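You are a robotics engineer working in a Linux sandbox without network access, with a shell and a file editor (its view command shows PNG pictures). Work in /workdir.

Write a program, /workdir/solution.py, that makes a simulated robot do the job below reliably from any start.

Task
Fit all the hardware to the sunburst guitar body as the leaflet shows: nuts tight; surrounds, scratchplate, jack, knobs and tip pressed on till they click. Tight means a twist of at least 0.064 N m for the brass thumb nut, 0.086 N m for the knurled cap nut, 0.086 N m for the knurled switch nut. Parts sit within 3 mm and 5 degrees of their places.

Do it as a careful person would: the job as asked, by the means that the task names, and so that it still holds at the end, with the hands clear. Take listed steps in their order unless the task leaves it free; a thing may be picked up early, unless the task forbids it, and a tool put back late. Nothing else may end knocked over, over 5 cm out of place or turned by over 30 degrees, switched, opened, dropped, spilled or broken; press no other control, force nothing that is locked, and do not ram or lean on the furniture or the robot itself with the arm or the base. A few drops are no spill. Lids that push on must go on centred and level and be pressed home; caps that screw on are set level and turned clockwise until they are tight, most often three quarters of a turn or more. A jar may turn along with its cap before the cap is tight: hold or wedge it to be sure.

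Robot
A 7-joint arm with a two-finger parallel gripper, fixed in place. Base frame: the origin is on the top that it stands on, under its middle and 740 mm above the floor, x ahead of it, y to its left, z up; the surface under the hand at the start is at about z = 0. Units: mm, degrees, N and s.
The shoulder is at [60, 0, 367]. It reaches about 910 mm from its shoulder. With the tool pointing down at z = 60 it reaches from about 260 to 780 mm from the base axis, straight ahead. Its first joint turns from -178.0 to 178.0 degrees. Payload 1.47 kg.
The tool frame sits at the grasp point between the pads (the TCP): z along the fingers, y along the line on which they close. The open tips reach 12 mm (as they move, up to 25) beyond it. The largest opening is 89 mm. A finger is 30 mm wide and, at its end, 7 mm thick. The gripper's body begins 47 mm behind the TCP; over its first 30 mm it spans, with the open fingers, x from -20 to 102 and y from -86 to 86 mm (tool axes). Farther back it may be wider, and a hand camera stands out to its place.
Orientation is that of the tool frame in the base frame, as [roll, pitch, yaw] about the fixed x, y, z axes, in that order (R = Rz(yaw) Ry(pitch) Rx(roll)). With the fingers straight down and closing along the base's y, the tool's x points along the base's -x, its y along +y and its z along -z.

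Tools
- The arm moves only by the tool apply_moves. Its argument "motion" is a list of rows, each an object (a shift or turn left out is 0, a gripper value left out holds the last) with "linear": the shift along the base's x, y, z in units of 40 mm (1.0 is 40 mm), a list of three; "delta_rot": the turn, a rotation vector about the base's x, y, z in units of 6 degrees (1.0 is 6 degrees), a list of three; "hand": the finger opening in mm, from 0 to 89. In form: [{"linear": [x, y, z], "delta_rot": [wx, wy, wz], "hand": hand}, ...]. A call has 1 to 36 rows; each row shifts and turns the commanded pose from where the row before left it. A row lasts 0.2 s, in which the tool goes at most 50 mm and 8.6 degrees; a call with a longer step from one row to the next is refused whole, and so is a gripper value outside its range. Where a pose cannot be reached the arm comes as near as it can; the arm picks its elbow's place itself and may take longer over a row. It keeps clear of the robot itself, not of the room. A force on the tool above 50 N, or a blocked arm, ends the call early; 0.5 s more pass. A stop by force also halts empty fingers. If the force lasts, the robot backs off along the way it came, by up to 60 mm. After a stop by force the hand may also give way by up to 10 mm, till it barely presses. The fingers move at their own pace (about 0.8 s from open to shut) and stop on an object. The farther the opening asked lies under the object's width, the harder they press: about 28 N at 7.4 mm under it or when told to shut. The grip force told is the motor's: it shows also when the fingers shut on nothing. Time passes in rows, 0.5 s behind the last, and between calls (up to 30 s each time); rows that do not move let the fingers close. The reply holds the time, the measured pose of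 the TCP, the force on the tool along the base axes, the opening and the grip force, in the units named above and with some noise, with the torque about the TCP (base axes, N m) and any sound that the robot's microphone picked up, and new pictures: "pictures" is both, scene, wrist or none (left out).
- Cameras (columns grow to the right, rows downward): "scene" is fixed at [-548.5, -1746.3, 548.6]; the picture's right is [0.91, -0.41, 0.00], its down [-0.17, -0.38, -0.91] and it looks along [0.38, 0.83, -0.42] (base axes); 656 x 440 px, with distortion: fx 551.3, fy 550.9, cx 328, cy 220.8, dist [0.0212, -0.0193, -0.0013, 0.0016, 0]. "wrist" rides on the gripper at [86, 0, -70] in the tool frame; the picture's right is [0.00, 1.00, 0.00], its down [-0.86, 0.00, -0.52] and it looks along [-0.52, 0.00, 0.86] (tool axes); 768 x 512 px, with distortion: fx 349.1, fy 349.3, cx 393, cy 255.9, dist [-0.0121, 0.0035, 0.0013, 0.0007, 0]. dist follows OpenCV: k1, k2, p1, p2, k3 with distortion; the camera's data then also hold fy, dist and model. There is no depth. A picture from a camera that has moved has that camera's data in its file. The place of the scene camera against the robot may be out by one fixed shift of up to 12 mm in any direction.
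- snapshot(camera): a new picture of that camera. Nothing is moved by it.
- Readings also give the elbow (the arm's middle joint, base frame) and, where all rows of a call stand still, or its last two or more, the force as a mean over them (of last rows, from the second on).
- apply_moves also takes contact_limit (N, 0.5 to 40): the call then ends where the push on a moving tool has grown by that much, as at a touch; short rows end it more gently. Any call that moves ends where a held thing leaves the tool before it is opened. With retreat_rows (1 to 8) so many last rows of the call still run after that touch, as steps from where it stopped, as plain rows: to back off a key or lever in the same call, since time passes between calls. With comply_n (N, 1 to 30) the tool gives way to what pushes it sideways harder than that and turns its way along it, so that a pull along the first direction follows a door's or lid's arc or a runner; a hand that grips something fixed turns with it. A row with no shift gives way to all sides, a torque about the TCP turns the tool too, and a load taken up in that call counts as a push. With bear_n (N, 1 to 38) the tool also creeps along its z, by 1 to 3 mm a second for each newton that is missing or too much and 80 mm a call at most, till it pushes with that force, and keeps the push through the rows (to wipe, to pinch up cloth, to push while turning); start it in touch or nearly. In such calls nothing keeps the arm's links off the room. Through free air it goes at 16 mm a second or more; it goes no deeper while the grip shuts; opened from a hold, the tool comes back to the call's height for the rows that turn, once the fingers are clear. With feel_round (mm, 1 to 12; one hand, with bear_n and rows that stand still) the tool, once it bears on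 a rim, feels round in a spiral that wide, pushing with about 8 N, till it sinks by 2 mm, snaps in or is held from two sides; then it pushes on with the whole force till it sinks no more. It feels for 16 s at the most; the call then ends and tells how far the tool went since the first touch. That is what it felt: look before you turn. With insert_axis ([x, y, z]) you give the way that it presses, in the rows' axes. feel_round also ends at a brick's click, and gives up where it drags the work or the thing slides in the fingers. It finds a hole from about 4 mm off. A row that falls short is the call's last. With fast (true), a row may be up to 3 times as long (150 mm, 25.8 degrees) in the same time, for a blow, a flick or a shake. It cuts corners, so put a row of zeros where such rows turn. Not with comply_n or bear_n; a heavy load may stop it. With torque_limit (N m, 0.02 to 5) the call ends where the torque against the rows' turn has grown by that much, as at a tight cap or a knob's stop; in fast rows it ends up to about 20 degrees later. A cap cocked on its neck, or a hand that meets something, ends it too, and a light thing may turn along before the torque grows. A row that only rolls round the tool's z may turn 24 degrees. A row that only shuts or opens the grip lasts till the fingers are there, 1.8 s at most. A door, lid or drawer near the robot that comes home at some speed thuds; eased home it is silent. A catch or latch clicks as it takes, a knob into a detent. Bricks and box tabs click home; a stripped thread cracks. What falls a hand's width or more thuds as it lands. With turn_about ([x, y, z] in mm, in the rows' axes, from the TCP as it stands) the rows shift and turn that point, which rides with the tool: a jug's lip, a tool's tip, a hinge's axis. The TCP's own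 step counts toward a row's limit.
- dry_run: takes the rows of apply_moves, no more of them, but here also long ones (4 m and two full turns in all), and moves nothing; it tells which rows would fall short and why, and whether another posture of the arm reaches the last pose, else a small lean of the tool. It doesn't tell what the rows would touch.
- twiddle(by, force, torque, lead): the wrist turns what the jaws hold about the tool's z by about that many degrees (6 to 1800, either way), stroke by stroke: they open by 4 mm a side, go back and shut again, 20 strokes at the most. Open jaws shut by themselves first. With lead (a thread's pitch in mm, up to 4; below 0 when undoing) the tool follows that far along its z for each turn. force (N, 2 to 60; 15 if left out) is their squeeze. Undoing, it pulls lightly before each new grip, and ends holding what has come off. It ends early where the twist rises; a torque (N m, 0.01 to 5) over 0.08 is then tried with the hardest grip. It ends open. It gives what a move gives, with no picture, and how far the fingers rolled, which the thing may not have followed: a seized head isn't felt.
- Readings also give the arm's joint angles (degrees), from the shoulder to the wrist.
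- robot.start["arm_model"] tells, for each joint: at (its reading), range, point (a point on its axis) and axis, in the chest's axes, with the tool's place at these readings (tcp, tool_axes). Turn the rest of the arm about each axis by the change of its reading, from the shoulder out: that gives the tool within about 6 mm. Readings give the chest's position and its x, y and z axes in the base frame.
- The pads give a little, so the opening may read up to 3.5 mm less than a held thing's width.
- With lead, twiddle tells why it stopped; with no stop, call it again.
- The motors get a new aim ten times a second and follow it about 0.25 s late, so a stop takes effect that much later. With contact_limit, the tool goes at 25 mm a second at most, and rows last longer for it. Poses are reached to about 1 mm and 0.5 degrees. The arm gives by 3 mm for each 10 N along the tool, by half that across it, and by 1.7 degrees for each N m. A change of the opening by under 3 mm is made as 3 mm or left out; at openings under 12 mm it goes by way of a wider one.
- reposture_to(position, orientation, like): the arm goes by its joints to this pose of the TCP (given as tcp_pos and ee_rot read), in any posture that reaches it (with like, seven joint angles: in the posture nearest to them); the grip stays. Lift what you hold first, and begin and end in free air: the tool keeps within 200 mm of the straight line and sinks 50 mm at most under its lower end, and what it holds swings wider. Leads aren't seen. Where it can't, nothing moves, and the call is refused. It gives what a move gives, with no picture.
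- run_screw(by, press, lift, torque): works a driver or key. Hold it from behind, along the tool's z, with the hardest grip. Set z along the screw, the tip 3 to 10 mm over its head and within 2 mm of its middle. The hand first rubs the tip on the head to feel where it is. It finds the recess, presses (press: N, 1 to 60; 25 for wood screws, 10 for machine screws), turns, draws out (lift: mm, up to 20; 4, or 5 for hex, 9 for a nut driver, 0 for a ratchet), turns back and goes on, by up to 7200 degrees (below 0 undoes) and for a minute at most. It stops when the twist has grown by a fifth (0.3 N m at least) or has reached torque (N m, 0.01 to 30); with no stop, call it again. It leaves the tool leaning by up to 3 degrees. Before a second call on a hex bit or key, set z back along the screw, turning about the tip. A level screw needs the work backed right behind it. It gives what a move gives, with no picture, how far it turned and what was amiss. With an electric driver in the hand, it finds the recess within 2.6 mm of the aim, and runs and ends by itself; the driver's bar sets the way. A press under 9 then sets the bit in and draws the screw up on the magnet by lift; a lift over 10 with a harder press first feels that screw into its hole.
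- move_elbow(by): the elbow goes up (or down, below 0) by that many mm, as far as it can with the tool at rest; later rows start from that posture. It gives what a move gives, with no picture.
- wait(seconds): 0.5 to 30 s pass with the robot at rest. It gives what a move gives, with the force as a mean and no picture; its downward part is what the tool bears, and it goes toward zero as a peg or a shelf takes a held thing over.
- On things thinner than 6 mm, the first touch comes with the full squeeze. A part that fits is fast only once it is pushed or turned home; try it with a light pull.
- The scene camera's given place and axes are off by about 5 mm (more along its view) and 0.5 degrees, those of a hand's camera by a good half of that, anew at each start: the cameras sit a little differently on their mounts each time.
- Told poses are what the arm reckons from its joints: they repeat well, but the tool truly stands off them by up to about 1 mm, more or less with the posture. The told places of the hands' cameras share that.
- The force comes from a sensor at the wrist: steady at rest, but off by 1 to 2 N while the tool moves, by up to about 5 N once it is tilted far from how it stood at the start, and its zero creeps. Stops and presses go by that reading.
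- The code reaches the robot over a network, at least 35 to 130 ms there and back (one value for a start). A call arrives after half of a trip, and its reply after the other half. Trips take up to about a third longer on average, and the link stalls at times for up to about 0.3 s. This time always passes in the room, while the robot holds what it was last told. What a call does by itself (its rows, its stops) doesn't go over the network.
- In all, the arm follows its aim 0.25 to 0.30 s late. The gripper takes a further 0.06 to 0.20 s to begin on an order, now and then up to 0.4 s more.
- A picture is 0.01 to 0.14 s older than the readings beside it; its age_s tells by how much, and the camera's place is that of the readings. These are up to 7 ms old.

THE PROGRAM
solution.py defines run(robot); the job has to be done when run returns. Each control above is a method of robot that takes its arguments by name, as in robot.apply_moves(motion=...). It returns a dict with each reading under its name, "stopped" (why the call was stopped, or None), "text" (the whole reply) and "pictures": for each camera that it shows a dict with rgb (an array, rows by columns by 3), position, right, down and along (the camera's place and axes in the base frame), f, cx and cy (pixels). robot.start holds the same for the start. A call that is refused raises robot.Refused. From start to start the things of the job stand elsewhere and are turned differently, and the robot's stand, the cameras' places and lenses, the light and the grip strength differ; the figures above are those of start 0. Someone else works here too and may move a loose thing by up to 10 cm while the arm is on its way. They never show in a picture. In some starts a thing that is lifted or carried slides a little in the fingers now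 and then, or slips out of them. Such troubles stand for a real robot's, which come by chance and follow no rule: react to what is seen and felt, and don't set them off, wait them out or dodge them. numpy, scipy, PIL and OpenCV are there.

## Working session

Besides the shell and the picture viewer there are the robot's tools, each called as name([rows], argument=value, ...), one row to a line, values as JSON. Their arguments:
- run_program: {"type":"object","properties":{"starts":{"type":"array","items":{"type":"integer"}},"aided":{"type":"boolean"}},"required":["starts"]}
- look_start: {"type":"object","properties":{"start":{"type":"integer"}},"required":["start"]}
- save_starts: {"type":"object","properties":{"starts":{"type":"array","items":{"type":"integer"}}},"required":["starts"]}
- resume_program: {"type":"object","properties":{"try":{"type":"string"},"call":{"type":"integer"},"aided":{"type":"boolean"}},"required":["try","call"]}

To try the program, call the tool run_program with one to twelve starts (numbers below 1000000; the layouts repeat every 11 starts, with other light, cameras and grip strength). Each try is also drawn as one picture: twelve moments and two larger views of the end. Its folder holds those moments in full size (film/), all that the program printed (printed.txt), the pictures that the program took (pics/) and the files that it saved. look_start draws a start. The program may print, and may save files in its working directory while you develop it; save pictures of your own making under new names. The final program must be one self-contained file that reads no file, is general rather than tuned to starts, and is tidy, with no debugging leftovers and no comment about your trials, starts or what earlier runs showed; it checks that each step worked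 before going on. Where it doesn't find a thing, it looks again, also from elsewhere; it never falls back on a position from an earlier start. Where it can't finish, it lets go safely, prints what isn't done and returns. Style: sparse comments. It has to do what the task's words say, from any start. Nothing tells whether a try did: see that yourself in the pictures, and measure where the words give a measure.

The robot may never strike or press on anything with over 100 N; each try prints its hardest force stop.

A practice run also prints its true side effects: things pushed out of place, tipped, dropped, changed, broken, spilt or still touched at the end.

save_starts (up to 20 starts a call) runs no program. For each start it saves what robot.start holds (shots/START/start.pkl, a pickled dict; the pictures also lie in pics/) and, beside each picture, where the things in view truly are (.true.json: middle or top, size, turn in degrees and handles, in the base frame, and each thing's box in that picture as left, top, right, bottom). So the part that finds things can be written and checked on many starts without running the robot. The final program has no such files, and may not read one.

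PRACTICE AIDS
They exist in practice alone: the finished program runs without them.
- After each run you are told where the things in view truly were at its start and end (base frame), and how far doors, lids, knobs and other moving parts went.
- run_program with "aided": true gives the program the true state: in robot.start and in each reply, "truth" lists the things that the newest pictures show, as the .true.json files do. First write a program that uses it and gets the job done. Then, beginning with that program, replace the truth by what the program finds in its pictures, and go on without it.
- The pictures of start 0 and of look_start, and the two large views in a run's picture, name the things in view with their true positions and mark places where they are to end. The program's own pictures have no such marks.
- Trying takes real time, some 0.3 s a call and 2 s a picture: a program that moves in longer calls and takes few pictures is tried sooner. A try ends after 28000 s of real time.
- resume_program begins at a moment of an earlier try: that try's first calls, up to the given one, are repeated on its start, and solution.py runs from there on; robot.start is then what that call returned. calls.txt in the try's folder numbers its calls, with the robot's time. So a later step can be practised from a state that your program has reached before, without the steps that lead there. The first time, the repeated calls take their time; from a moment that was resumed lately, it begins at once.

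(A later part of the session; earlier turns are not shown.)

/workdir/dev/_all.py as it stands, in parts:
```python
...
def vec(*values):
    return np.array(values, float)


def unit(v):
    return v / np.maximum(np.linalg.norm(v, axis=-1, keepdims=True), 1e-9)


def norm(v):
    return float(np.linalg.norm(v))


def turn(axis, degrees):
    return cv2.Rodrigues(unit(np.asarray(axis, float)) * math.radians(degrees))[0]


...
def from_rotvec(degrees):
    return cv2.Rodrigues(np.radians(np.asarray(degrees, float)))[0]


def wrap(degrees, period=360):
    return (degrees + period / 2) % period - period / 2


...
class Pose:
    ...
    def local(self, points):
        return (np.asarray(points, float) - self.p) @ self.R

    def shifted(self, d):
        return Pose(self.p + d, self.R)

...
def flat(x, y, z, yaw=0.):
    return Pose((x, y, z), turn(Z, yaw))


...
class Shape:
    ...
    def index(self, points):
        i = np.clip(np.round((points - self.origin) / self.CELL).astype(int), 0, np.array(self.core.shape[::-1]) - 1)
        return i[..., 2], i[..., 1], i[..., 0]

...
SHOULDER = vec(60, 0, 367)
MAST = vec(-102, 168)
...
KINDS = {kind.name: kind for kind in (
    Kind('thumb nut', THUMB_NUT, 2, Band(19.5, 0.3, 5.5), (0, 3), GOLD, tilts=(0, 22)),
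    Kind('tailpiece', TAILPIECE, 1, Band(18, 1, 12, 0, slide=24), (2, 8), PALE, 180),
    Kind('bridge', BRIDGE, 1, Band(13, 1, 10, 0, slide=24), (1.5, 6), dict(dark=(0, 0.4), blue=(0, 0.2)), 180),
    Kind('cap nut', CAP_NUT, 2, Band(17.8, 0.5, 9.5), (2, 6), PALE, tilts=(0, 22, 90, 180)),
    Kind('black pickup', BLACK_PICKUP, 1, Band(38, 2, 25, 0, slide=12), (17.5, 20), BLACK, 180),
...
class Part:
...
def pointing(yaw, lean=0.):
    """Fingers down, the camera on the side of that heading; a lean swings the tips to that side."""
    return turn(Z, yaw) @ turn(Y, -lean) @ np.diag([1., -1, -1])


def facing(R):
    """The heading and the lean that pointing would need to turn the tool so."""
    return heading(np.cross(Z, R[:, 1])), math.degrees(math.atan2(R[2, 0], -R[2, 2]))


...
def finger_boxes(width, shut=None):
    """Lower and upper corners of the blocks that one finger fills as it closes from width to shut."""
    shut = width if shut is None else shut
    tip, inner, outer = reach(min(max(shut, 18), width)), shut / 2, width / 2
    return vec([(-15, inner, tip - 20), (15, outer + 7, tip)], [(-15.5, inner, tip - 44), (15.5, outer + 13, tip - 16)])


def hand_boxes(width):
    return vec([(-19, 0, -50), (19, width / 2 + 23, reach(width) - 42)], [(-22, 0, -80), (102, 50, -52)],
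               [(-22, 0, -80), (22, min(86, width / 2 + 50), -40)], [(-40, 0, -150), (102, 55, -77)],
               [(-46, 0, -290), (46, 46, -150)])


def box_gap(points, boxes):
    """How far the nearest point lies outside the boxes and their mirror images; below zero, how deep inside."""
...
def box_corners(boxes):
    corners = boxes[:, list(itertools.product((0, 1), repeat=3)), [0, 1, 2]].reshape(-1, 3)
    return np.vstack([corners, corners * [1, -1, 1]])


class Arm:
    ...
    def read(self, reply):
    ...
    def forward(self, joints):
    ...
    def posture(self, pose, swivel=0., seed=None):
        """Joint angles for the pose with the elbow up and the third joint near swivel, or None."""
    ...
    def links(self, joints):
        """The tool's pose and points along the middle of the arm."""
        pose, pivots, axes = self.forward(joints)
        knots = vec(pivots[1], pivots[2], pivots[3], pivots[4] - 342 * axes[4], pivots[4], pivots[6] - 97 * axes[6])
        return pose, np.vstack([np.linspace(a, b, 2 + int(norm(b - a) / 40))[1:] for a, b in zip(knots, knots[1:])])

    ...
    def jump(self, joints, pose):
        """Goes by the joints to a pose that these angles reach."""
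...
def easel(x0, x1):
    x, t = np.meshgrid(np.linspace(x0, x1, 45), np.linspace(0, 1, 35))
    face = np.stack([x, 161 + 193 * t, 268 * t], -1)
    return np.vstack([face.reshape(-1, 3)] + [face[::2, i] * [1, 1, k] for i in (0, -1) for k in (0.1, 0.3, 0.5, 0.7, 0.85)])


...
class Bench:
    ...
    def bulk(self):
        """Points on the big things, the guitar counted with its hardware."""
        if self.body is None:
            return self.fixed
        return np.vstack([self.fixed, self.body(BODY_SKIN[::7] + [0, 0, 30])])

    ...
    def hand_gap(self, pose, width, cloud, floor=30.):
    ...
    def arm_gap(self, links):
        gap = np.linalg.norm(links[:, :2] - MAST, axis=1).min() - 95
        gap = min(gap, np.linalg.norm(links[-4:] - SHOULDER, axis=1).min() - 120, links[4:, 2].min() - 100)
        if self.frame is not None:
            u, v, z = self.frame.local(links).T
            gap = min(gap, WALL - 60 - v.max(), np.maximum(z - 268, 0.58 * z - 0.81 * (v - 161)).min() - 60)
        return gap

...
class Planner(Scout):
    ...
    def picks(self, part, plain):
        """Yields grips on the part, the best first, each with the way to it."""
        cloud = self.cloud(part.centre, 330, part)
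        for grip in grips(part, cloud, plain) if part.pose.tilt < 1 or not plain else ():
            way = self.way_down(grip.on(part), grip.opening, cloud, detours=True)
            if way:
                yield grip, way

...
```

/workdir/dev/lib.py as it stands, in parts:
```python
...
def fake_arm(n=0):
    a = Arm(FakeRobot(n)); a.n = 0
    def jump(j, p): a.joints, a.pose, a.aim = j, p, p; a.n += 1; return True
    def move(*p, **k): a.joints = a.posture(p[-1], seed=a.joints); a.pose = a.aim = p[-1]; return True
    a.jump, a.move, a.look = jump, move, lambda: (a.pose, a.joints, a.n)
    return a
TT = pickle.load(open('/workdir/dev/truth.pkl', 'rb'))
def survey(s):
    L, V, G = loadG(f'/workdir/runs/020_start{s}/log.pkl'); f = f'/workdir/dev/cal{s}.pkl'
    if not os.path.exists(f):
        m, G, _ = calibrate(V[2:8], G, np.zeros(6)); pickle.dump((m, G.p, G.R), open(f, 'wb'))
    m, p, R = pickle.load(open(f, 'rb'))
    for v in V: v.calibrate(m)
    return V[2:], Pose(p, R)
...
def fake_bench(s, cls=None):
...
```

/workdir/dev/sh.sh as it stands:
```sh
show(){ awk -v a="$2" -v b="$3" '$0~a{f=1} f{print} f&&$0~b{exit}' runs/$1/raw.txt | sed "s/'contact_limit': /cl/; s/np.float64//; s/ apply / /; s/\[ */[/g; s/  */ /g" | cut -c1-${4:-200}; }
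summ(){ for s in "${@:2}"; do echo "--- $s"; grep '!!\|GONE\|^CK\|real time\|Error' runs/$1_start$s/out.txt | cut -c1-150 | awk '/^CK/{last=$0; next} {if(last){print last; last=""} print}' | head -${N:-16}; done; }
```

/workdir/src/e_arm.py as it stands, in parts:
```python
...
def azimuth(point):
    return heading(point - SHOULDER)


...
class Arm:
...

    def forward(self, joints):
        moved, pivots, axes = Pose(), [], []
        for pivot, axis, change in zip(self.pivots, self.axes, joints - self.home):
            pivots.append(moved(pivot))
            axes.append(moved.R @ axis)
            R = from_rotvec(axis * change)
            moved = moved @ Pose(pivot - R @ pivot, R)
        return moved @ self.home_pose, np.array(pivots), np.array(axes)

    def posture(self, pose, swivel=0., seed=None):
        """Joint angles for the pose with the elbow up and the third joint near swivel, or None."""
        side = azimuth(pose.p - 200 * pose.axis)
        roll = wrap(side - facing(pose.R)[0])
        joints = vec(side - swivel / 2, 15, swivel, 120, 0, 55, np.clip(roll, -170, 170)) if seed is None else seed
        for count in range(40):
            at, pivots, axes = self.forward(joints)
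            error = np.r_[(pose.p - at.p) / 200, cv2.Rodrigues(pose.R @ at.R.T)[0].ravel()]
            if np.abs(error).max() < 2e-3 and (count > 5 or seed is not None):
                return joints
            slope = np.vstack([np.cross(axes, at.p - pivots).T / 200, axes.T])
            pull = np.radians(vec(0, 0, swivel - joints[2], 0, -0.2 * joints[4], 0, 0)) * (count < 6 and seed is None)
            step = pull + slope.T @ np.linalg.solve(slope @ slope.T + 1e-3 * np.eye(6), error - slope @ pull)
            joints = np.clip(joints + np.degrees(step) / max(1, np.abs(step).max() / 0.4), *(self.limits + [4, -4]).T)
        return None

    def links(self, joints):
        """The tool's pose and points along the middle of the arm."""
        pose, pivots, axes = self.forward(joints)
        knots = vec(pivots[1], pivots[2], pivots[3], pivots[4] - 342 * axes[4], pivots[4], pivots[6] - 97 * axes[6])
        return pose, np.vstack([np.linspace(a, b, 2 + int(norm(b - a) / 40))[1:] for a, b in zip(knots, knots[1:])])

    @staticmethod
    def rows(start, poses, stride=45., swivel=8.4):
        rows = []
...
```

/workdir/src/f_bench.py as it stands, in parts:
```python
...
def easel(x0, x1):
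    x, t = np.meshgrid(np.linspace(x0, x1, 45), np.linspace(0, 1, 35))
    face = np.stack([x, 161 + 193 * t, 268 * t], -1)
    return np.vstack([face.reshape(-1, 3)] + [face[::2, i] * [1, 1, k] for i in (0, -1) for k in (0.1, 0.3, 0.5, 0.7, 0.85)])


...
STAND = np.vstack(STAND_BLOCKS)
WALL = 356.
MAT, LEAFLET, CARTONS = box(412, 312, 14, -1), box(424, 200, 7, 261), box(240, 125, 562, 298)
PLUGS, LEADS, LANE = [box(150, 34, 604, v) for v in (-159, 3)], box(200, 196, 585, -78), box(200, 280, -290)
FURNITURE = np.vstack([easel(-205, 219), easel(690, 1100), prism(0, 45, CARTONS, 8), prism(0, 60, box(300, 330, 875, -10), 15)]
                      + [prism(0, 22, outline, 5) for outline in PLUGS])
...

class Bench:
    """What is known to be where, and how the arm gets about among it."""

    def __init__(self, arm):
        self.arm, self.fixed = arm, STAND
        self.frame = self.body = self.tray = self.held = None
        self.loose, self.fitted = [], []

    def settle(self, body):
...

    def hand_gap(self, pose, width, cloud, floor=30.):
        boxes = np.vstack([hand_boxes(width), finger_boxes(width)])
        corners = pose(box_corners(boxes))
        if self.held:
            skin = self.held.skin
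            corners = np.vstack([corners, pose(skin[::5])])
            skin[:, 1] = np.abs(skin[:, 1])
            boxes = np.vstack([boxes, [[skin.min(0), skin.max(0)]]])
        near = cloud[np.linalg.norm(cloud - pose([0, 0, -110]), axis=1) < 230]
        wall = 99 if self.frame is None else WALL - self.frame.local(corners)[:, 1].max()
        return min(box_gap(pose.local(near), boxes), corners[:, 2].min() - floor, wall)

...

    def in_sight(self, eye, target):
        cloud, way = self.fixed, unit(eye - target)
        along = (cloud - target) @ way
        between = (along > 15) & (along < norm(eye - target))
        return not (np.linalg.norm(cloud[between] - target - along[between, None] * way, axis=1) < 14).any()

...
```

View /workdir/pics/t.jpg

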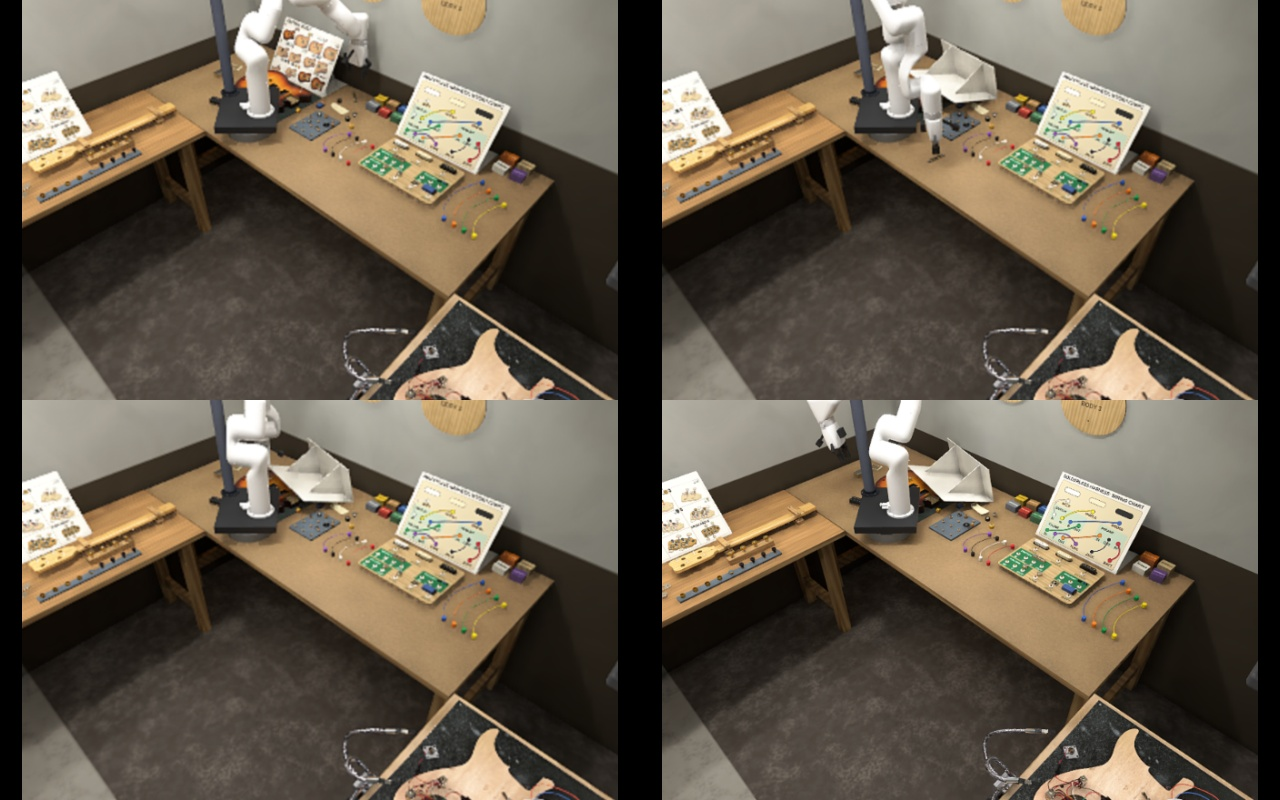

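```bash
cd /workdir && grep -n '^27[0-2] ' runs/030_start10/calls.txt | cut -c1-400; python3 - <<'E'
exec(open('/workdir/dev/lib.py').read())
b=fake_bench(10); a=b.arm
b.held=Part(KINDS['bridge'],Pose((0,0,26.5),np.diag([1.,-1,-1])@turn(Z,90)))
E=b.frame(easel(-205,219))
def show(q0,q1,n=11):
  for s in np.linspace(0,1,n):
    q=q0+(q1-q0)*s; p,l=a.links(q)
    print(f'{s:.1f}',b.frame.local(p.p).round(),f'hand {b.hand_gap(p,13,E):.0f} links {cKDTree(E).query(l)[0].min():.0f} gap {b.arm_gap(l):.0f}')
show(vec(31,31,0,112,0,37,118),vec(60,-15,1,134,0,61,0))
show(vec(60,-15,1,134,0,61,0),vec(86,1,6,154,0,25,46),6)
for t in TT[10]:
    if 'leaf' in t['name']: print(t, b.frame.local(vec(*t['centre'])))
for s in range(11):
    for t in TT[s]:
        if 'body leaflet' in t['name']:
            V,G=survey(s); print(s,G.local(vec(*t['centre'])).round(),t.get('size'),t.get('yaw'),end=' | ')
E
```

```text
270:270 827.2 s reposture_to
271:271 828.9 s reposture_to
272:272 829.6 s apply_moves
0.0 [342. 281. 117.] hand 7 links 172 gap 15
0.1 [312. 278. 144.] hand 10 links 172 gap 18
0.2 [283. 272. 169.] hand 20 links 181 gap 24
0.3 [255. 263. 193.] hand 11 links 198 gap 33
0.4 [228. 251. 216.] hand 23 links 220 gap 46
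0.5 [203. 236. 237.] hand 20 links 246 gap 60
0.6 [179. 218. 256.] hand 26 links 272 gap 78
0.7 [157. 199. 274.] hand 41 links 297 gap 97
0.8 [137. 178. 291.] hand 66 links 322 gap 119
0.9 [120. 155. 305.] hand 98 links 347 gap 131
1.0 [104. 131. 318.] hand 99 links 372 gap 127
0.0 [104. 131. 318.] hand 99 links 372 gap 127
0.2 [ 65. 119. 278.] hand 99 links 349 gap 117
0.4 [ 28.  98. 239.] hand 99 links 337 gap 106
0.6 [ -3.  69. 201.] hand 99 links 337 gap 93
0.8 [-27.  35. 166.] hand 99 links 344 gap 78
1.0 [-44.  -5. 135.] hand 78 links 357 gap 61
{'name': 'guitar body leaflet', 'centre': [273.0, 499.0, 133.0], 'size': [420.0, 193.0, 265.0], 'yaw': -45.0, 'tilt': 0, 'foot_top_z': [0.0, 265.0]} [  8.9  261.13 133.  ]
1 [ 11. 261.  88.] [420.0, 193.0, 265.0] -90.0 | 3 [  8. 260.  88.] [420.0, 193.0, 265.0] -45.0 | 5 [  8. 260.  88.] [420.0, 193.0, 265.0] -45.0 | 6 [  7. 260.  88.] [420.0, 193.0, 265.0] -45.0 | 7 [  8. 261.  88.] [420.0, 193.0, 265.0] -90.0 | 8 [ 11. 262.  88.] [420.0, 193.0, 265.0] -45.0 | 9 [  8. 261.  88.] [420.0, 193.0, 265.0] -45.0 | 10 [  9. 261.  88.] [420.0, 193.0, 265.0] -45.0 | 
```

```bash
cd /workdir && . dev/sh.sh; show 030_start10 'CK n=6' 'take t1794' 200 | awk '/REFUSED/{n++; next} {if(n){print "  refused x" n; n=0} print}' | cut -c1-170; grep -c REFUSED runs/030_start*/raw.txt; python3 - <<'E'
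exec(open('/workdir/dev/lib.py').read())
b=fake_bench(10); a=b.arm
p=[p for p in b.loose if p.kind.name=='black pickup'][0]; print(p.centre,p.pose.yaw)
for plain in (True,False):
  for g,w in itertools.islice(b.picks(p,plain),3):
    print(plain,w.goal.p,np.round(facing(w.goal.R)),w.joints.round(),len(w.poses),w.top.p,b.arm_gap(a.links(w.joints)[1]), b.hand_gap(w.top,47,b.bulk()))
E
```

```text
## CK n=6 t=1673.5 call=560 real=1964 cpu=92
## == black pickup
561 t1675 1 89.0 -> [-89.3 -40.7 103.4] [-179.9 -0.1 164.4] F [0.2 0.8 0.4] Mz -0.01 w 88.8 
562 t1678 repos 0 -> [-148.8 -239.9 36.1] [-180. 18.8 92.4] F [0.4 0.7 0.3] Mz -0.02 w 88.8 [76 31 49 138 -21 40 51]
563 t1679 1 {'pictures': 'wrist'} -> [-148.7 -239.2 36.3] [180. 18.8 92.3] F [0.4 0.8 0.3] Mz -0.02 w 88.8 
564 t1680 repos 0 -> [-155. -255.4 36.4] [180. 18.8 137.5] F [0.2 0.2 0. ] Mz -0.01 w 88.8 [77 43 59 130 -45 57 33]
565 t1681 1 {'pictures': 'wrist'} -> [-154.8 -255.3 36.4] [180. 18.8 137.5] F [0.4 0.4 0.1] Mz -0.03 w 88.8 
566 t1685 repos 0 -> [-151.9 -266.6 36. ] [180. 19.1 167.4] F [0.3 0.7 0.1] Mz -0.04 w 88.8 [83 41 59 131 -52 60 14]
567 t1686 1 {'pictures': 'wrist'} -> [-152. -266.7 36. ] [-180. 19. 167.2] F [0.4 0.7 0.1] Mz -0.04 w 88.8 
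## inspect v127 black pickup [-131.9 -255.4 12.9] t0 s0.50 [true-est [0.3 0.3 0.1] t0]
568 t1691 1 47.0 -> [-152. -266.7 35.9] [-180. 19. 167.2] F [0.5 0.7 0.1] Mz -0.04 w 47.4 
## !! take t1691 v127: the way is barred
569 t1693 1 89.0 -> [-152. -266.7 35.9] [-180. 19. 167.2] F [0.4 0.8 -0.1] Mz -0.04 w 88.8 
  refused x571
1141 t1766 repos 0 -> [-89.2 -65.1 128.7] [-179.9 18.8 178.8] F [0.2 0.3 0. ] Mz -0.04 w 88.8 [21 18 92 144 -44 55 -33]
1142 t1767 1 {'pictures': 'wrist'} -> [-89.2 -65.1 128.6] [-179.9 18.9 178.7] F [0.2 0.4 0.1] Mz -0.04 w 88.8 
1143 t1769 repos 0 -> [-87.2 8.5 275.5] [179.8 0.1 94.8] F [0.4 0.4 0. ] Mz -0.01 w 88.8 [92 -15 3 133 1 61 0]
1144 t1771 repos 0 -> [-37.7 0.2 158.6] [-179.9 -11.3 133.7] F [0.5 0.2 0. ] Mz 0.02 w 88.8 [89 -16 -1 158 16 30 -59]
1145 t1772 1 {'pictures': 'wrist'} -> [-38.6 0.8 158.9] [-179.9 -11.2 133.6] F [0.3 0.7 0.3] Mz 0.01 w 88.8 
## spot_guitar [0.3 -0.4 45. ] 0.1
## == black pickup
1146 t1776 1 89.0 -> [-38.9 1.3 159. ] [-179.9 -11.2 133.6] F [0.3 0.5 0.1] Mz 0.01 w 88.8 
1147 t1778 repos 0 -> [-38.7 1.6 228.9] [180. -11.3 133.6] F [0.4 0.8 0.2] Mz 0.02 w 88.8 [86 -26 1 153 12 45 -55]
1148 t1780 repos 0 -> [-149.4 -239.8 105.4] [179.9 18.8 92.3] F [0.5 0.3 0. ] Mz -0.04 w 88.8 [63 20 65 138 -10 49 45]
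1149 t1782 repos 0 -> [-149.2 -239.3 35.4] [179.8 18.8 92.2] F [0.7 0.6 0.2] Mz -0.03 w 88.8 [76 32 49 138 -22 40 51]
1150 t1782 1 {'pictures': 'wrist'} -> [-149. -239.7 35.5] [179.8 18.7 92.3] F [0.5 0.2 0.3] Mz -0.02 w 88.8 
1151 t1784 repos 0 -> [-155.7 -256. 35.1] [179.9 18.8 137.2] F [0.6 0.2 -0.1] Mz -0.04 w 88.8 [77 43 59 130 -45 57 33]
1152 t1785 1 {'pictures': 'wrist'} -> [-154.7 -255.8 35.3] [180. 18.7 137.2] F [0.7 0.1 -0.1] Mz -0.04 w 88.8 
1153 t1788 repos 0 -> [-151.6 -266.3 35.3] [179.9 18.6 167.5] F [0.8 0.1 0.1] Mz -0.02 w 88.8 [83 41 59 132 -53 59 14]
1154 t1789 1 {'pictures': 'wrist'} -> [-151.8 -266.7 35.1] [-180. 18.8 167.4] F [0.8 0.2 0. ] Mz -0.02 w 88.8 
## inspect v132 black pickup [-131.7 -255.5 12.9] t0 s0.50 [true-est [0.2 0.4 0.1] t0]
1155 t1794 1 47.0 -> [-151.8 -266.7 35.1] [-180. 18.8 167.4] F [0.5 0.1 0.1] Mz -0.01 w 46.6 
## !! take t1794 v132: the way is barred
runs/030_start0/raw.txt:0
runs/030_start1/raw.txt:0
runs/030_start10/raw.txt:3412
runs/030_start2/raw.txt:0
runs/030_start3/raw.txt:2
runs/030_start7/raw.txt:0
[-191.41  231.74   12.9 ] 63.7431172038411
False [-195.79  233.89   41.14] [154. -10.] [ 32. -37. 113. 142.  49.  45. -50.] 2 [-195.79  233.89   96.14] 18.647466126984668 40.856638145054205
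False [-201.17  236.55   41.14] [154. -10.] [ 18. -25. 125. 143.  32.  37. -38.] 2 [-201.17  236.55   96.14] 0.8893105779239932 40.856638145054205
False [-190.4   231.24   41.14] [154. -10.] [ 30. -33. 114. 144.  45.  42. -47.] 2 [-190.4   231.24   96.14] 9.296145250380633 40.856638145054205
```

```bash
cd /workdir && grep -B3 -A2 REFUSED runs/030_start3/raw.txt | sed 's/  */ /g' | cut -c1-170; python3 - <<'E'
exec(open('/workdir/dev/lib.py').read())
b=fake_bench(10); a=b.arm
def md(q):
    l=a.links(q)[1]; d=np.linalg.norm(l[:,:2]-MAST,axis=1); return f'{d.min():.0f}@{d.argmin()}/{len(d)}'
Q=[vec(76,31,49,138,-21,40,51),vec(77,43,59,130,-45,57,33),vec(83,41,59,131,-52,60,14),vec(21,18,92,144,-44,55,-33),vec(63,20,65,138,-10,49,45)]
print([md(q) for q in Q])
for q0,q1 in ((Q[1],Q[2]),(Q[2],Q[3]),(Q[2],vec(92,-15,3,133,1,61,0)),(Q[2],vec(89,-16,-1,158,16,30,-59)),(vec(86,-26,1,153,12,45,-55),Q[4])):
    print([md(q) for q in np.linspace(q0,q1,9)])
print(a.links(Q[2])[1].round().T)
import re
for s in (3,10):
  R=[vec(*map(float,m.split())) for m in re.findall(r'repos.*\[([ \d-]+)\]$',open(f'/workdir/runs/030_start{s}/raw.txt').read(),re.M)]
  D=sorted({int(md(q).split('@')[0]) for q in R}); print(s,D[:12])
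E
```

```text
18 t27 apply 1 89.0 -> [-15.6 -43.8 178. ] [-180. -0.2 172.5] F [-0.1 0.2 -0.2] Mz 0.0 w 88.8 
19 t31 repos 0 -> [-377.3 -189.9 124.9] [-180. -16.2 129.1] F [0.4 0.2 0. ] Mz 0.02 w 88.8 [ 82 28 46 124 -45 25 32]
20 t31 apply 1 {'pictures': 'wrist'} -> [-377. -189.8 124.8] [-179.9 -16.2 129.1] F [ 0.1 0. -0.2] Mz 0.01 w 88.8 
21 reposture_to REFUSED it found no way there; nothing moved
22 t34 repos 0 -> [-137.5 6.7 335. ] [-179.8 -0.2 94.9] F [0.1 0. 0.1] Mz 0.0 w 88.8 [ 92 -17 2 126 1 71 -1]
23 t34 repos 0 -> [-138. 6.6 334.9] [-179.9 -0.1 94.9] F [0.2 0. 0. ] Mz 0.0 w 88.8 [ 92 -17 3 126 1 71 -1]
24 t35 repos 0 -> [-138. 6.6 334.9] [-179.9 -0.1 94.9] F [0.1 0. 0. ] Mz 0.0 w 88.8 [ 92 -17 3 126 1 71 -1]
25 reposture_to REFUSED it found no way there; nothing moved
26 t38 repos 0 -> [-224. -195.4 124.8] [ 179.9 -16.1 -173.1] F [0.3 0.1 0.1] Mz -0.01 w 88.8 [ 27 23 90 151 -20 24 -53]
27 t39 apply 1 {'pictures': 'wrist'} -> [-224. -195.5 124.8] [-180. -16.2 -173.3] F [0. 0. 0.] Mz -0.01 w 88.8 
['114@17/23', '124@16/23', '102@16/23', '133@18/23', '88@16/23']
['124@16/23', '121@16/23', '118@16/23', '115@16/23', '113@16/23', '110@16/23', '107@16/23', '105@16/23', '102@16/23']
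['102@16/23', '104@16/23', '107@17/23', '110@17/23', '115@17/23', '118@18/23', '123@18/23', '128@18/23', '133@18/23']
['102@16/23', '101@15/23', '99@15/23', '95@14/23', '93@14/23', '96@14/23', '105@15/23', '122@15/23', '143@16/23']
['102@16/23', '97@16/23', '94@16/23', '94@15/23', '98@15/23', '108@15/23', '124@15/23', '144@16/23', '169@17/23']
['169@17/23', '146@17/23', '126@16/23', '110@16/23', '99@16/23', '92@15/23', '89@16/23', '87@16/23', '88@16/23']
[[  63.   66.   69.   72.   75.   77.   80.   83.   62.   41.   23.    5.  -20.  -45.  -70.  -96. -121. -146. -171. -196. -221. -257. -293.]
 [  24.   48.   72.   95.  119.  143.  167.  191.  204.  217.  248.  280.  277.  275.  273.  271.  269.  266.  264.  262.  260.  259.  258.]
 [ 395.  422.  450.  477.  505.  533.  560.  588.  579.  570.  584.  597.  568.  540.  511.  483.  454.  426.  397.  369.  340.  328.  316.]]
3 [94, 102, 107, 109, 110, 112, 113, 115, 117, 118, 120, 124]
10 [84, 88, 89, 99, 102, 104, 111, 112, 113, 114, 115, 121]
```

```bash
cd /workdir && python3 - <<'E'
exec(open('/workdir/dev/lib.py').read())
a=fake_arm(0)
def sig(q):
    at,pv,ax=a.forward(q); J=np.vstack([np.cross(ax,at.p-pv).T/200,ax.T]); u,s,v=np.linalg.svd(J); return s[-1],u[:,-1]
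for r,z in ((247,73),(287,73),(330,73),(276,88),(247,60),(210,70)):
    print(r,z)
    for sw in (0,40,60,80,100):
        q=a.posture(Pose(SHOULDER*[1,1,0]+turn(Z,41)@X*r+Z*z,pointing(41)),sw)
        if q is not None: print('   ',sw,np.round(q).astype(int),round(sig(q)[0],3),sig(q)[1].round(1))
E
grep twidd runs/030_start1/raw.txt | grep -o '\[[ 0-9-]*\]$' | tr -s ' ' | tr '\n' ' '
```

```text
247 73
    0 [ 41   4   0 173   0   4   0] 0.072 [-0.   0.   0.  -0.8 -0.7 -0. ]
    40 [  5   5  28 172 -26   5  18] 0.06 [-0.  -0.1  0.7  0.2  0.7  0. ]
    60 [ -5   5  36 171 -34   6  23] 0.061 [-0.  -0.1  0.8  0.1  0.6  0. ]
    80 [-25   9  51 169 -52   9  37] 0.082 [-0.  -0.1  0.8 -0.1  0.6  0. ]
    100 [-88  -6 140 170  39   6 -27] 0.064 [-0.1  0.   0.8 -0.6  0.1 -0. ]
287 73
    0 [ 41   8   0 165   0   7   0] 0.131 [-0.1  0.1  0.  -0.7 -0.7 -0.1]
    40 [  6  10  27 164 -29   9  21] 0.123 [ 0.  -0.1  0.6  0.2  0.8  0.1]
    60 [ -2  11  34 163 -37  10  27] 0.126 [ 0.  -0.1  0.7  0.1  0.7  0.1]
    80 [-12  13  42 162 -47  12  34] 0.137 [ 0.  -0.1  0.7 -0.   0.7  0.1]
    100 [ -8  12  38 163 -42  11  30] 0.13 [ 0.  -0.1  0.7  0.   0.7  0.1]
330 73
    0 [ 41  12   0 157   0  11   0] 0.19 [-0.1  0.1  0.  -0.7 -0.6 -0.1]
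    40 [  5  15  29 155 -32  13  24] 0.189 [-0.1  0.1 -0.5 -0.2 -0.8 -0.1]
    60 [ -9  19  41 154 -46  17  34] 0.208 [-0.1  0.1 -0.6 -0.  -0.8 -0.1]
    80 [ -8  18  40 154 -45  16  33] 0.204 [-0.1  0.1 -0.6 -0.  -0.8 -0.1]
    100 [-14  20  45 153 -50  18  37] 0.219 [-0.1  0.1 -0.6  0.  -0.8 -0.1]
276 88
    0 [ 41   2   0 168   0  10   0] 0.136 [-0.   0.1  0.  -0.7 -0.7 -0.1]
    40 [  0   3  38 168  -9  10   6] 0.1 [-0.1 -0.2  0.7  0.5  0.5  0.1]
    60 [-19   4  55 167 -17  11  12] 0.073 [ 0.2  0.2 -0.8 -0.3 -0.3 -0. ]
    80 [-38  10  68 165 -41  14  29] 0.103 [ 0.2  0.2 -0.9 -0.1 -0.3 -0. ]
    100 [-30   6  63 167 -27  12  19] 0.075 [ 0.2  0.2 -0.9 -0.2 -0.3 -0. ]
247 60
    0 [ 41   8   0 172   0   0   0] 0.093 [-0.   0.1 -0.  -0.8 -0.7 -0. ]
    40 [ 35   8   1 171 -18   0  13] 0.085 [-0.1 -0.  -0.3 -0.4 -0.9 -0. ]
    60 [ 34   9   1 171 -21   0  15] 0.082 [-0.1 -0.  -0.3 -0.3 -0.9 -0. ]
    80 [-107  -11  163  168   55    4  -40] 0.078 [-0.1 -0.1 -0.6  0.8 -0.3  0. ]
210 70
    80 [-41   9  60 173 -69   8  47] 0.062 [-0.   0.1 -0.8  0.2 -0.5 -0. ]
[ 45 9 -11 162 9 9 69] [ 43 10 -9 161 12 9 68] [ 42 10 -8 161 10 9 69] [ 41 10 -7 161 9 9 70] [ 41 10 -7 161 8 8 71] [ 39 10 -6 161 7 8 72] [ 39 10 -6 161 6 9 72] [ 38 10 -5 161 6 9 73] [ 38 10 -4 161 6 9 72] [ 38 10 -4 161 5 9 72] [ 38 10 -4 161 5 9 72] [ 38 10 -5 161 5 9 73] [ 38 10 -5 161 5 9 73] [ 38 10 -4 161 5 9 73] [ 22 10 8 161 -9 9 15] [ 4 11 22 160 -25 10 -52] [ 47 2 -6 173 2 6 69] [ 53 4 -10 172 9 4 64] [ 46 4 -4 172 3 4 69] [ 45 4 -4 172 3 4 68] [ 29 4 8 174 -14 2 -10] 
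```

```bash
cd /workdir && python3 - <<'E'
exec(open('/workdir/dev/lib.py').read())
b=fake_bench(1); a=b.arm
def jac(q):
    at,pv,ax=a.forward(q); return np.vstack([np.cross(ax,at.p-pv).T/200,ax.T])
def fam(pose,n=14):
  q0=a.posture(pose)
  for side in (1,-1):
    q=q0; way=side*vec(-1,0,1,0,-1,0,1)
    for k in range(n):
        u,s,v=np.linalg.svd(jac(q)); way=v[-1]*np.sign(v[-1]@way)
        roll=np.linalg.pinv(jac(q))@[0,0,0,0,0,-1]
        l=a.links(q)[1]
        if k%2==0: print(side,k,np.round(q).astype(int),f'sig {s[-1]:.3f} gap {b.arm_gap(l):.0f} elbow',a.forward(q)[1][3].round(),roll.round(1))
        q=a.posture(pose,seed=q+15*way)
        if q is None: break
fam(Pose(SHOULDER*[1,1,0]+turn(Z,41)@X*247+Z*73,pointing(41)),17)
print(); b=fake_bench(10)
fam(Pose((-191,232,41),pointing(154)),13)
E
```

```text
1 0 [ 41   4   0 173   0   4   0] sig 0.072 gap 49 elbow [113.  46. 656.] [ 0.2 -0.  -0.2  0.   0.1 -0.   0.9]
1 2 [ 21   4  15 172 -14   4   9] sig 0.063 gap 49 elbow [120.  38. 656.] [ 0.2 -0.  -0.2  0.   0.1 -0.   0.9]
1 4 [  2   5  30 171 -29   5  20] sig 0.059 gap 54 elbow [128.  29. 655.] [ 0.2 -0.  -0.2  0.   0.2 -0.   0.9]
1 6 [-16   7  44 170 -44   7  31] sig 0.069 gap 63 elbow [141.  15. 653.] [ 0.2 -0.  -0.2  0.   0.2 -0.   0.9]
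1 8 [-33  12  57 168 -60  12  42] sig 0.102 gap 74 elbow [158. -11. 648.] [ 0.2 -0.1 -0.2  0.   0.2 -0.1  0.9]
1 10 [-48  22  69 166 -74  21  52] sig 0.181 gap 84 elbow [183. -62. 631.] [ 0.1 -0.1 -0.1  0.   0.1 -0.1  0.9]
1 12 [-58  39  76 164 -85  38  57] sig 0.309 gap 90 elbow [ 208. -138.  585.] [ 0. -0. -0.  0.  0. -0.  1.]
1 14 [-64  60  78 164 -92  58  57] sig 0.429 gap 91 elbow [ 221. -209.  506.] [-0.  0.  0.  0. -0.  0.  1.]
1 16 [-68  80  78 165 -99  78  55] sig 0.407 gap 88 elbow [ 214. -252.  405.] [-0.   0.1 -0.   0.  -0.   0.1  1. ]
-1 0 [ 41   4   0 173   0   4   0] sig 0.072 gap 49 elbow [113.  46. 656.] [ 0.2 -0.  -0.2  0.   0.1 -0.   0.9]
-1 2 [ 61   4 -15 172  14   4  -9] sig 0.063 gap 49 elbow [106.  54. 656.] [ 0.2  0.  -0.2 -0.   0.1  0.   0.9]
-1 4 [ 80   5 -30 171  29   5 -20] sig 0.059 gap 54 elbow [ 98.  64. 655.] [ 0.2  0.  -0.2 -0.   0.2  0.   0.9]
-1 6 [ 98   7 -44 170  44   7 -31] sig 0.069 gap 63 elbow [ 86.  78. 653.] [ 0.2  0.  -0.2 -0.   0.2  0.   0.9]
-1 8 [115  12 -57 168  60  11 -42] sig 0.102 gap 74 elbow [ 63.  99. 648.] [ 0.2  0.1 -0.2 -0.   0.2  0.1  0.9]
-1 10 [130  22 -69 166  74  21 -52] sig 0.181 gap 26 elbow [ 16. 130. 631.] [ 0.1  0.1 -0.1 -0.   0.1  0.1  0.9]
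-1 12 [140  39 -76 164  85  38 -56] sig 0.308 gap -53 elbow [-56. 166. 585.] [ 0.  0. -0. -0.  0.  0.  1.]
-1 14 [146  60 -78 164  92  58 -57] sig 0.429 gap -65 elbow [-124.  188.  506.] [-0. -0.  0. -0. -0. -0.  1.]
-1 16 [150  80 -78 165  99  78 -55] sig 0.407 gap -28 elbow [-168.  188.  406.] [-0.  -0.1 -0.  -0.  -0.  -0.1  1. ]

1 0 [137  21   0 153   0   6 -17] sig 0.225 gap -82 elbow [-54. 105. 621.] [ 0.2 -0.  -0.1  0.   0.4 -0.   0.7]
1 2 [126  22   6 152 -22   6  -1] sig 0.206 gap -77 elbow [-37. 123. 620.] [ 0.2 -0.  -0.1  0.   0.4 -0.   0.7]
1 4 [113  23  16 150 -41   9  14] sig 0.188 gap -50 elbow [-16. 144. 616.] [ 0.2 -0.  -0.2  0.   0.3 -0.1  0.8]
1 6 [ 97  27  29 148 -58  15  26] sig 0.203 gap -30 elbow [ 13. 168. 608.] [ 0.2 -0.1 -0.2  0.   0.2 -0.1  0.9]
1 8 [ 81  33  44 146 -71  24  35] sig 0.257 gap -18 elbow [ 56. 196. 590.] [ 0.1 -0.1 -0.1  0.   0.1 -0.1  1. ]
1 10 [ 66  46  58 145 -82  38  40] sig 0.346 gap -12 elbow [113. 227. 552.] [ 0.  -0.  -0.   0.   0.  -0.1  1. ]
1 12 [ 55  63  68 145 -91  55  41] sig 0.450 gap -10 elbow [173. 249. 484.] [-0.  0.  0.  0. -0.  0.  1.]
-1 0 [137  21   0 153   0   6 -17] sig 0.225 gap -82 elbow [-54. 105. 621.] [ 0.2 -0.  -0.1  0.   0.4 -0.   0.7]
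-1 2 [148  22  -6 152  22   6 -33] sig 0.206 gap -52 elbow [-71.  87. 620.] [ 0.2  0.  -0.1 -0.   0.4  0.   0.7]
-1 4 [162  23 -16 150  41   9 -48] sig 0.188 gap -27 elbow [-89.  65. 616.] [ 0.2  0.  -0.2 -0.   0.3  0.1  0.8]
-1 6 [171  25 -24 149  52  12 -56] sig 0.193 gap -16 elbow [-102.   47.  612.] [ 0.2  0.  -0.2 -0.   0.2  0.1  0.8]
-1 8 [171  25 -24 149  52  12 -56] sig 0.193 gap -16 elbow [-102.   47.  612.] [ 0.2  0.  -0.2 -0.   0.2  0.1  0.8]
-1 10 [171  25 -24 149  52  12 -56] sig 0.193 gap -16 elbow [-102.   47.  612.] [ 0.2  0.  -0.2 -0.   0.2  0.1  0.8]
-1 12 [171  25 -24 149  52  12 -56] sig 0.193 gap -16 elbow [-102.   47.  612.] [ 0.2  0.  -0.2 -0.   0.2  0.1  0.8]
```

```bash
cd /workdir && cp -r src dev/src_030 && python3 - <<'E'
def sub(p, a, b, new):
    s=open(p).read(); i=s.index(a); j=s.index(b,i); open(p,'w').write(s[:i]+new+s[j:])
def rep(p, a, b):
    s=open(p).read(); assert a in s, a; open(p,'w').write(s.replace(a,b))
sub('src/e_arm.py','    def forward(self','    def links(self','''    def forward(self, joints):
        """The tool's pose, the joints' pivots and axes, and how the tool moves with each joint."""
        moved, pivots, axes = Pose(), [], []
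        for pivot, axis, change in zip(self.pivots, self.axes, joints - self.home):
            pivots.append(moved(pivot))
            axes.append(moved.R @ axis)
            R = from_rotvec(axis * change)
            moved = moved @ Pose(pivot - R @ pivot, R)
        pose, pivots, axes = moved @ self.home_pose, np.array(pivots), np.array(axes)
        return pose, pivots, axes, np.vstack([np.cross(axes, pose.p - pivots).T / 200, axes.T])

    def posture(self, pose, swing=0., seed=None):
        """Joint angles for the pose, or None: those nearest to seed, else with the elbow up and so far to the right."""
        side, bend = azimuth(pose.p - 200 * pose.axis), np.clip(swing / 2, -60, 60)
        right, roll = turn(Z, side - 90) @ X, wrap(side - facing(pose.R)[0] + bend / 2)
        joints = vec(side - bend, 15 + abs(swing) / 10, bend, 120, -bend, 55, np.clip(roll, -170, 170)) if seed is None else seed
        for count in range(8 * (seed is not None), 40):
            at, pivots, axes, slope = self.forward(joints)
            error = np.r_[(pose.p - at.p) / 200, cv2.Rodrigues(pose.R @ at.R.T)[0].ravel()]
            if count < 8:
                error = np.r_[error, (swing - (pivots[3] - SHOULDER) @ right) / 200]
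                slope = np.vstack([slope, np.cross(axes, pivots[3] - pivots) @ right / 200 * (np.arange(7) < 3)])
            elif np.abs(error).max() < 2e-3:
                return joints
            step = slope.T @ np.linalg.solve(slope @ slope.T + 1e-3 * np.eye(len(error)), error)
            joints = np.clip(joints + np.degrees(step) / max(1, np.abs(step).max() / 0.4), *(self.limits + [4, -4]).T)
        return None

    def ease(self, joints):
        """How far the posture is from those in which the joints can't follow the tool."""
        return np.linalg.svd(self.forward(joints)[3])[1][-1]

''')
rep('src/e_arm.py','pose, pivots, axes = self.forward(joints)\n        knots','pose, pivots, axes, _ = self.forward(joints)\n        knots')
E
python3 - <<'E'
exec(open('/workdir/dev/lib.py').read())
b=fake_bench(1); a=b.arm
for az,r,z,yaw,lean in ((41,247,73,41,0),(41,170,60,41,0),(15,161,60,0,0),(41,500,30,100,0),(-60,700,30,-60,20),(137,342,41,154,0),(137,342,41,118,-30),(30,400,300,30,-20),(30,300,73,190,0)):
    print(az,r,z,yaw,lean)
    for sw in (0,60,130,190,-130):
        q=a.posture(Pose(SHOULDER*[1,1,0]+turn(Z,az)@X*r+Z*z,pointing(yaw,lean)),sw)
        print('    ',sw,None if q is None else (np.round(q).astype(int).tolist(),round(float(a.ease(q)),2),round(b.arm_gap(a.links(q)[1]))))
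E
```

```text
41 247 73 41 0
     0 ([41, 4, 0, 173, 0, 4, 0], 0.07, 49)
     60 ([-27, 10, 52, 168, -55, 9, 38], 0.09, 70)
     130 ([-48, 23, 69, 165, -75, 22, 52], 0.19, 85)
     190 ([-56, 36, 75, 165, -84, 35, 56], 0.29, 90)
     -130 ([130, 23, -69, 165, 75, 22, -52], 0.19, 23)
41 170 60 41 0
     0 None
     60 ([-19, 9, 32, 173, -100, 5, 72], 0.09, 46)
     130 ([-60, 21, 68, 175, -99, 19, 65], 0.16, 37)
     190 ([-72, 36, 74, 176, -101, 35, 60], 0.23, 31)
     -130 ([142, 21, -68, 175, 99, 20, -65], 0.16, 12)
15 161 60 0 0
     0 None
     60 ([-55, 10, 40, 174, -104, 6, 89], 0.1, 40)
     130 ([-89, 21, 69, 176, -101, 20, 80], 0.16, 30)
     190 None
     -130 ([119, 21, -69, 176, 101, 20, -50], 0.16, 30)
41 500 30 100 0
     0 ([41, 38, 0, 119, 0, 22, -59], 0.41, 106)
     60 ([22, 40, 17, 118, -27, 25, -40], 0.38, 106)
     130 ([2, 48, 38, 116, -53, 35, -23], 0.38, 106)
     190 ([-12, 61, 55, 114, -71, 49, -15], 0.42, 106)
     -130 ([80, 48, -38, 116, 53, 35, -95], 0.38, 94)
-60 700 30 -60 20
     0 ([-60, 60, 0, 84, 0, 16, 0], 0.41, 136)
     60 ([-75, 63, 18, 82, -38, 21, 24], 0.33, 138)
     130 ([-94, 74, 47, 78, -76, 37, 39], 0.34, 142)
     190 ([-106, 99, 81, 78, -109, 63, 38], 0.42, 141)
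     -130 ([-26, 74, -47, 78, 76, 37, -39], 0.34, 137)
137 342 41 154 0
     0 ([137, 21, 0, 153, 0, 6, -17], 0.22, -83)
     60 ([110, 24, 18, 150, -45, 10, 17], 0.19, -45)
     130 ([84, 32, 41, 147, -69, 22, 33], 0.24, -19)
     190 ([68, 43, 55, 145, -80, 35, 39], 0.33, -12)
     -130 ([171, 25, -24, 149, 52, 13, -56], 0.19, -17)
137 342 41 118 -30
     0 ([133, 33, 0, 127, 9, 50, 7], 0.49, -88)
     60 ([111, 35, 21, 127, -7, 50, 19], 0.48, -24)
     130 ([90, 43, 41, 126, -26, 54, 33], 0.47, 42)
     190 ([76, 55, 54, 124, -42, 62, 45], 0.48, 66)
     -130 ([171, 41, -37, 125, 38, 59, -14], 0.48, 20)
30 400 300 30 -20
     0 ([30, 5, 0, 114, 0, 81, 0], 0.5, 100)
     60 ([-38, 14, 73, 114, -11, 82, 10], 0.23, 100)
     130 ([-45, 30, 87, 113, -24, 87, 22], 0.31, 100)
     190 ([-45, 47, 94, 111, -37, 95, 34], 0.42, 100)
     -130 ([105, 30, -87, 113, 24, 87, -22], 0.31, 32)
30 300 73 190 0
     0 ([30, 9, 0, 163, 0, 8, -160], 0.15, 99)
     60 ([-18, 14, 38, 160, -42, 12, -129], 0.15, 112)
     130 ([-44, 25, 60, 157, -66, 24, -113], 0.24, 128)
     190 ([-55, 38, 69, 155, -77, 36, -106], 0.33, 135)
     -130 ([104, 25, -60, 157, 66, 24, 153], 0.24, 45)
```

```bash
cd /workdir && cat > dev/ed.py <<'E'
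def sub(p, a, b, new):
    p='/workdir/src/'+p; s=open(p).read(); i=s.index(a); j=s.index(b,i) if b else len(s); open(p,'w').write(s[:i]+new+s[j:])
def rep(p, a, b):
    p='/workdir/src/'+p; s=open(p).read(); assert a in s, a; open(p,'w').write(s.replace(a,b))
E
python3 - <<'E'
exec(open('dev/ed.py').read())
f='f_bench.py'
rep(f,'161 + 193 * t','155 + 193 * t')
rep(f,'WALL = 356.\n','BACK_WALL, LEFT_WALL, EASEL = 356., -520., easel(-211, 226)\n')
rep(f,'np.vstack([easel(-205, 219), easel(690','np.vstack([EASEL, easel(690')
rep(f,'self.loose, self.fitted = [], []','self.loose, self.fitted, self.trail = [], [], []')
sub(f,'    def hand_gap(self','    def in_sight','''    def wall_gap(self, points):
        if self.frame is None:
            return 99.
        u, v, _ = self.frame.local(points).T
        return min(u.min() - LEFT_WALL, BACK_WALL - v.max())

    def hand_gaps(self, pose, width, *clouds):
        """How far the hand, with what it holds, stays off the bench top, the walls and each cloud."""
        boxes = np.vstack([hand_boxes(width), finger_boxes(width)])
        corners = pose(box_corners(boxes))
        if self.held:
            skin = self.held.skin
            corners = np.vstack([corners, pose(skin[::5])])
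            skin[:, 1] = np.abs(skin[:, 1])
            boxes = np.vstack([boxes, [[skin.min(0), skin.max(0)]]])
        near = [cloud[np.linalg.norm(cloud - pose([0, 0, -110]), axis=1) < 240] for cloud in clouds]
        return vec(corners[:, 2].min(), self.wall_gap(corners), *[box_gap(pose.local(cloud), boxes) for cloud in near])

    def hand_gap(self, pose, width, cloud, floor=30.):
        return (self.hand_gaps(pose, width, cloud) - (floor, 0, 0)).min()

    def arm_gap(self, links):
        if np.unwrap(np.arctan2(*(links[:, :2] - MAST).T[::-1])).min() < math.radians(-160):
            return -99.
        gap = min(mast_gap(links), np.linalg.norm(links[-4:] - SHOULDER, axis=1).min() - 120, links[4:, 2].min() - 100)
        if self.frame is not None:
            _, v, z = self.frame.local(links).T
            gap = min(gap, self.wall_gap(links) - 60, np.maximum(z - 268, 0.58 * z - 0.81 * (v - 155)).min() - 60)
        return gap

    def stance(self, *poses, turning=False):
        """Joint angles for the first pose, from which the arm stays clear on its way through the others."""
        arm, best, most = self.arm, None, -12.
        for swing in (0, 140, 70, -140, -70, 200):
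            first = joints = arm.posture(poses[0], swing)
            gap = 99
            for pose in poses:
                joints = None if joints is None else arm.posture(pose, seed=joints)
                gap = -99 if joints is None or joints[3] > 176 else min(gap, self.arm_gap(arm.links(joints)[1]))
            if turning and gap > -99:
                gap = min(gap, 200 * (arm.ease(joints) - 0.12))
            if gap > most + 5:
                best, most = first, gap
            if most > 10 or (best is None and gap == -99 and azimuth(poses[0].p) < 100):
                break
        return best

    def clear_swing(self, start, end, cloud, caution):
        """Whether the arm keeps off everything while its joints run evenly from start to end.

        A gap may be as small as at either end; that to the light easel has to grow by caution for each millimetre gone.
        """
        stages = [self.arm.links(joints) for joints in np.linspace(start, end, 3 + int(np.abs(end - start).max() / 5))]
        path = vec(*[pose.p for pose, _ in stages])
        off_line = np.linalg.norm(np.cross(path - path[0], unit(path[-1] - path[0] + 1e-3)), axis=1).max()
        if off_line > 170 or path[:, 2].min() < min(path[0, 2], path[-1, 2]) - 25:
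            return False
        light = self.frame(EASEL) if self.frame else cloud[:0]
        gaps = vec(*[(*self.hand_gaps(pose, self.arm.width, cloud, light), self.arm_gap(links)) for pose, links in stages])
        ends = [gaps[n] - 4 + np.outer(np.linalg.norm(path - path[n], axis=1), (0, 0, 0, caution, 0)) for n in (0, -1)]
        return (gaps > np.minimum((55, 25, 25, 55, 0), np.minimum(*ends))).all()

    def routes(self, goal, joints):
        """Yields clear chains of (joints, pose) from here to the goal, the plainest first."""
        arm, cloud = self.arm, self.bulk()
        here, there = azimuth(arm.pose.p), azimuth(goal.p)

        @functools.cache
        def hub(share, z):
            side = np.clip(here + (there - here) * share, -110, 95)
            pose = flat(*SHOULDER[:2], 0, side) @ Pose((390, 0, z), pointing(0))
            return arm.posture(pose), pose

        @functools.cache
        def clear(start, end, caution):
            return self.clear_swing(vec(*start), vec(*end), cloud, caution)

        def raised(pose, joints, rise):
            pose = pose.shifted(Z * rise)
            return [(arm.posture(pose, seed=joints), pose)] * (rise > 0)

        hubs = ((), ((0.5, 200),), ((0.5, 320),), ((0, 220),), ((1, 220),), ((0, 260), (1, 260)), ((0, 380), (0.5, 380), (1, 380)))
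        for caution, rise in itertools.product((0.3, 0.1), (0, 70, 160)):
            for way in hubs:
                stops = raised(arm.pose, arm.joints, rise) + [hub(*place) for place in way] + raised(goal, joints, rise)
                stops = [(arm.joints, arm.pose)] + stops + [(joints, goal)]
                if all(a is not None and b is not None and clear(tuple(a), tuple(b), caution)
                       for (a, _), (b, _) in itertools.pairwise(stops)):
                    yield stops

    def travel(self, goal, joints=None):
        """Goes through free air to the goal. From beside the mast it first goes back the way that it came."""
        arm = self.arm
        joints = self.stance(goal) if joints is None else joints
        if joints is None:
            return False
        while self.trail and mast_gap(arm.links(arm.joints)[1]) < 30:
            stop = self.trail.pop()
            if self.clear_swing(arm.joints, stop[0], self.bulk(), 0.1):
                arm.jump(*stop)
        for stops in self.routes(goal, joints):
            if all(arm.jump(*stop) for stop in stops[1:]):
                self.trail = stops[:-1]
                return True
            if arm.reply['stopped'] or arm.pose is not stops[0][1]:
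                return not arm.reply['stopped'] and self.travel_on(goal, joints)
        return False

''')
rep(f,'class Bench:','''def mast_gap(links):
    return np.linalg.norm(links[:, :2] - MAST, axis=1).min() - 95


class Bench:''')
E
python3 -V; grep -n 'WALL\|stance(' src/*.py | grep -v f_bench
```

```text
Python 3.13.15
src/h_grips.py:85:        if isinstance(options, Grip):
src/h_grips.py:114:        if not free(tool) or self.stance(tool) is None:
src/h_grips.py:123:                joints = self.stance(*poses)
src/h_grips.py:143:                if way and all(self.hand_gap(pose, opening, self.fixed, -20) > 5 and self.stance(pose) is not None for pose in sweep):
src/j_job.py:169:                way.joints = self.stance(*way.poses, end, back.top)
```

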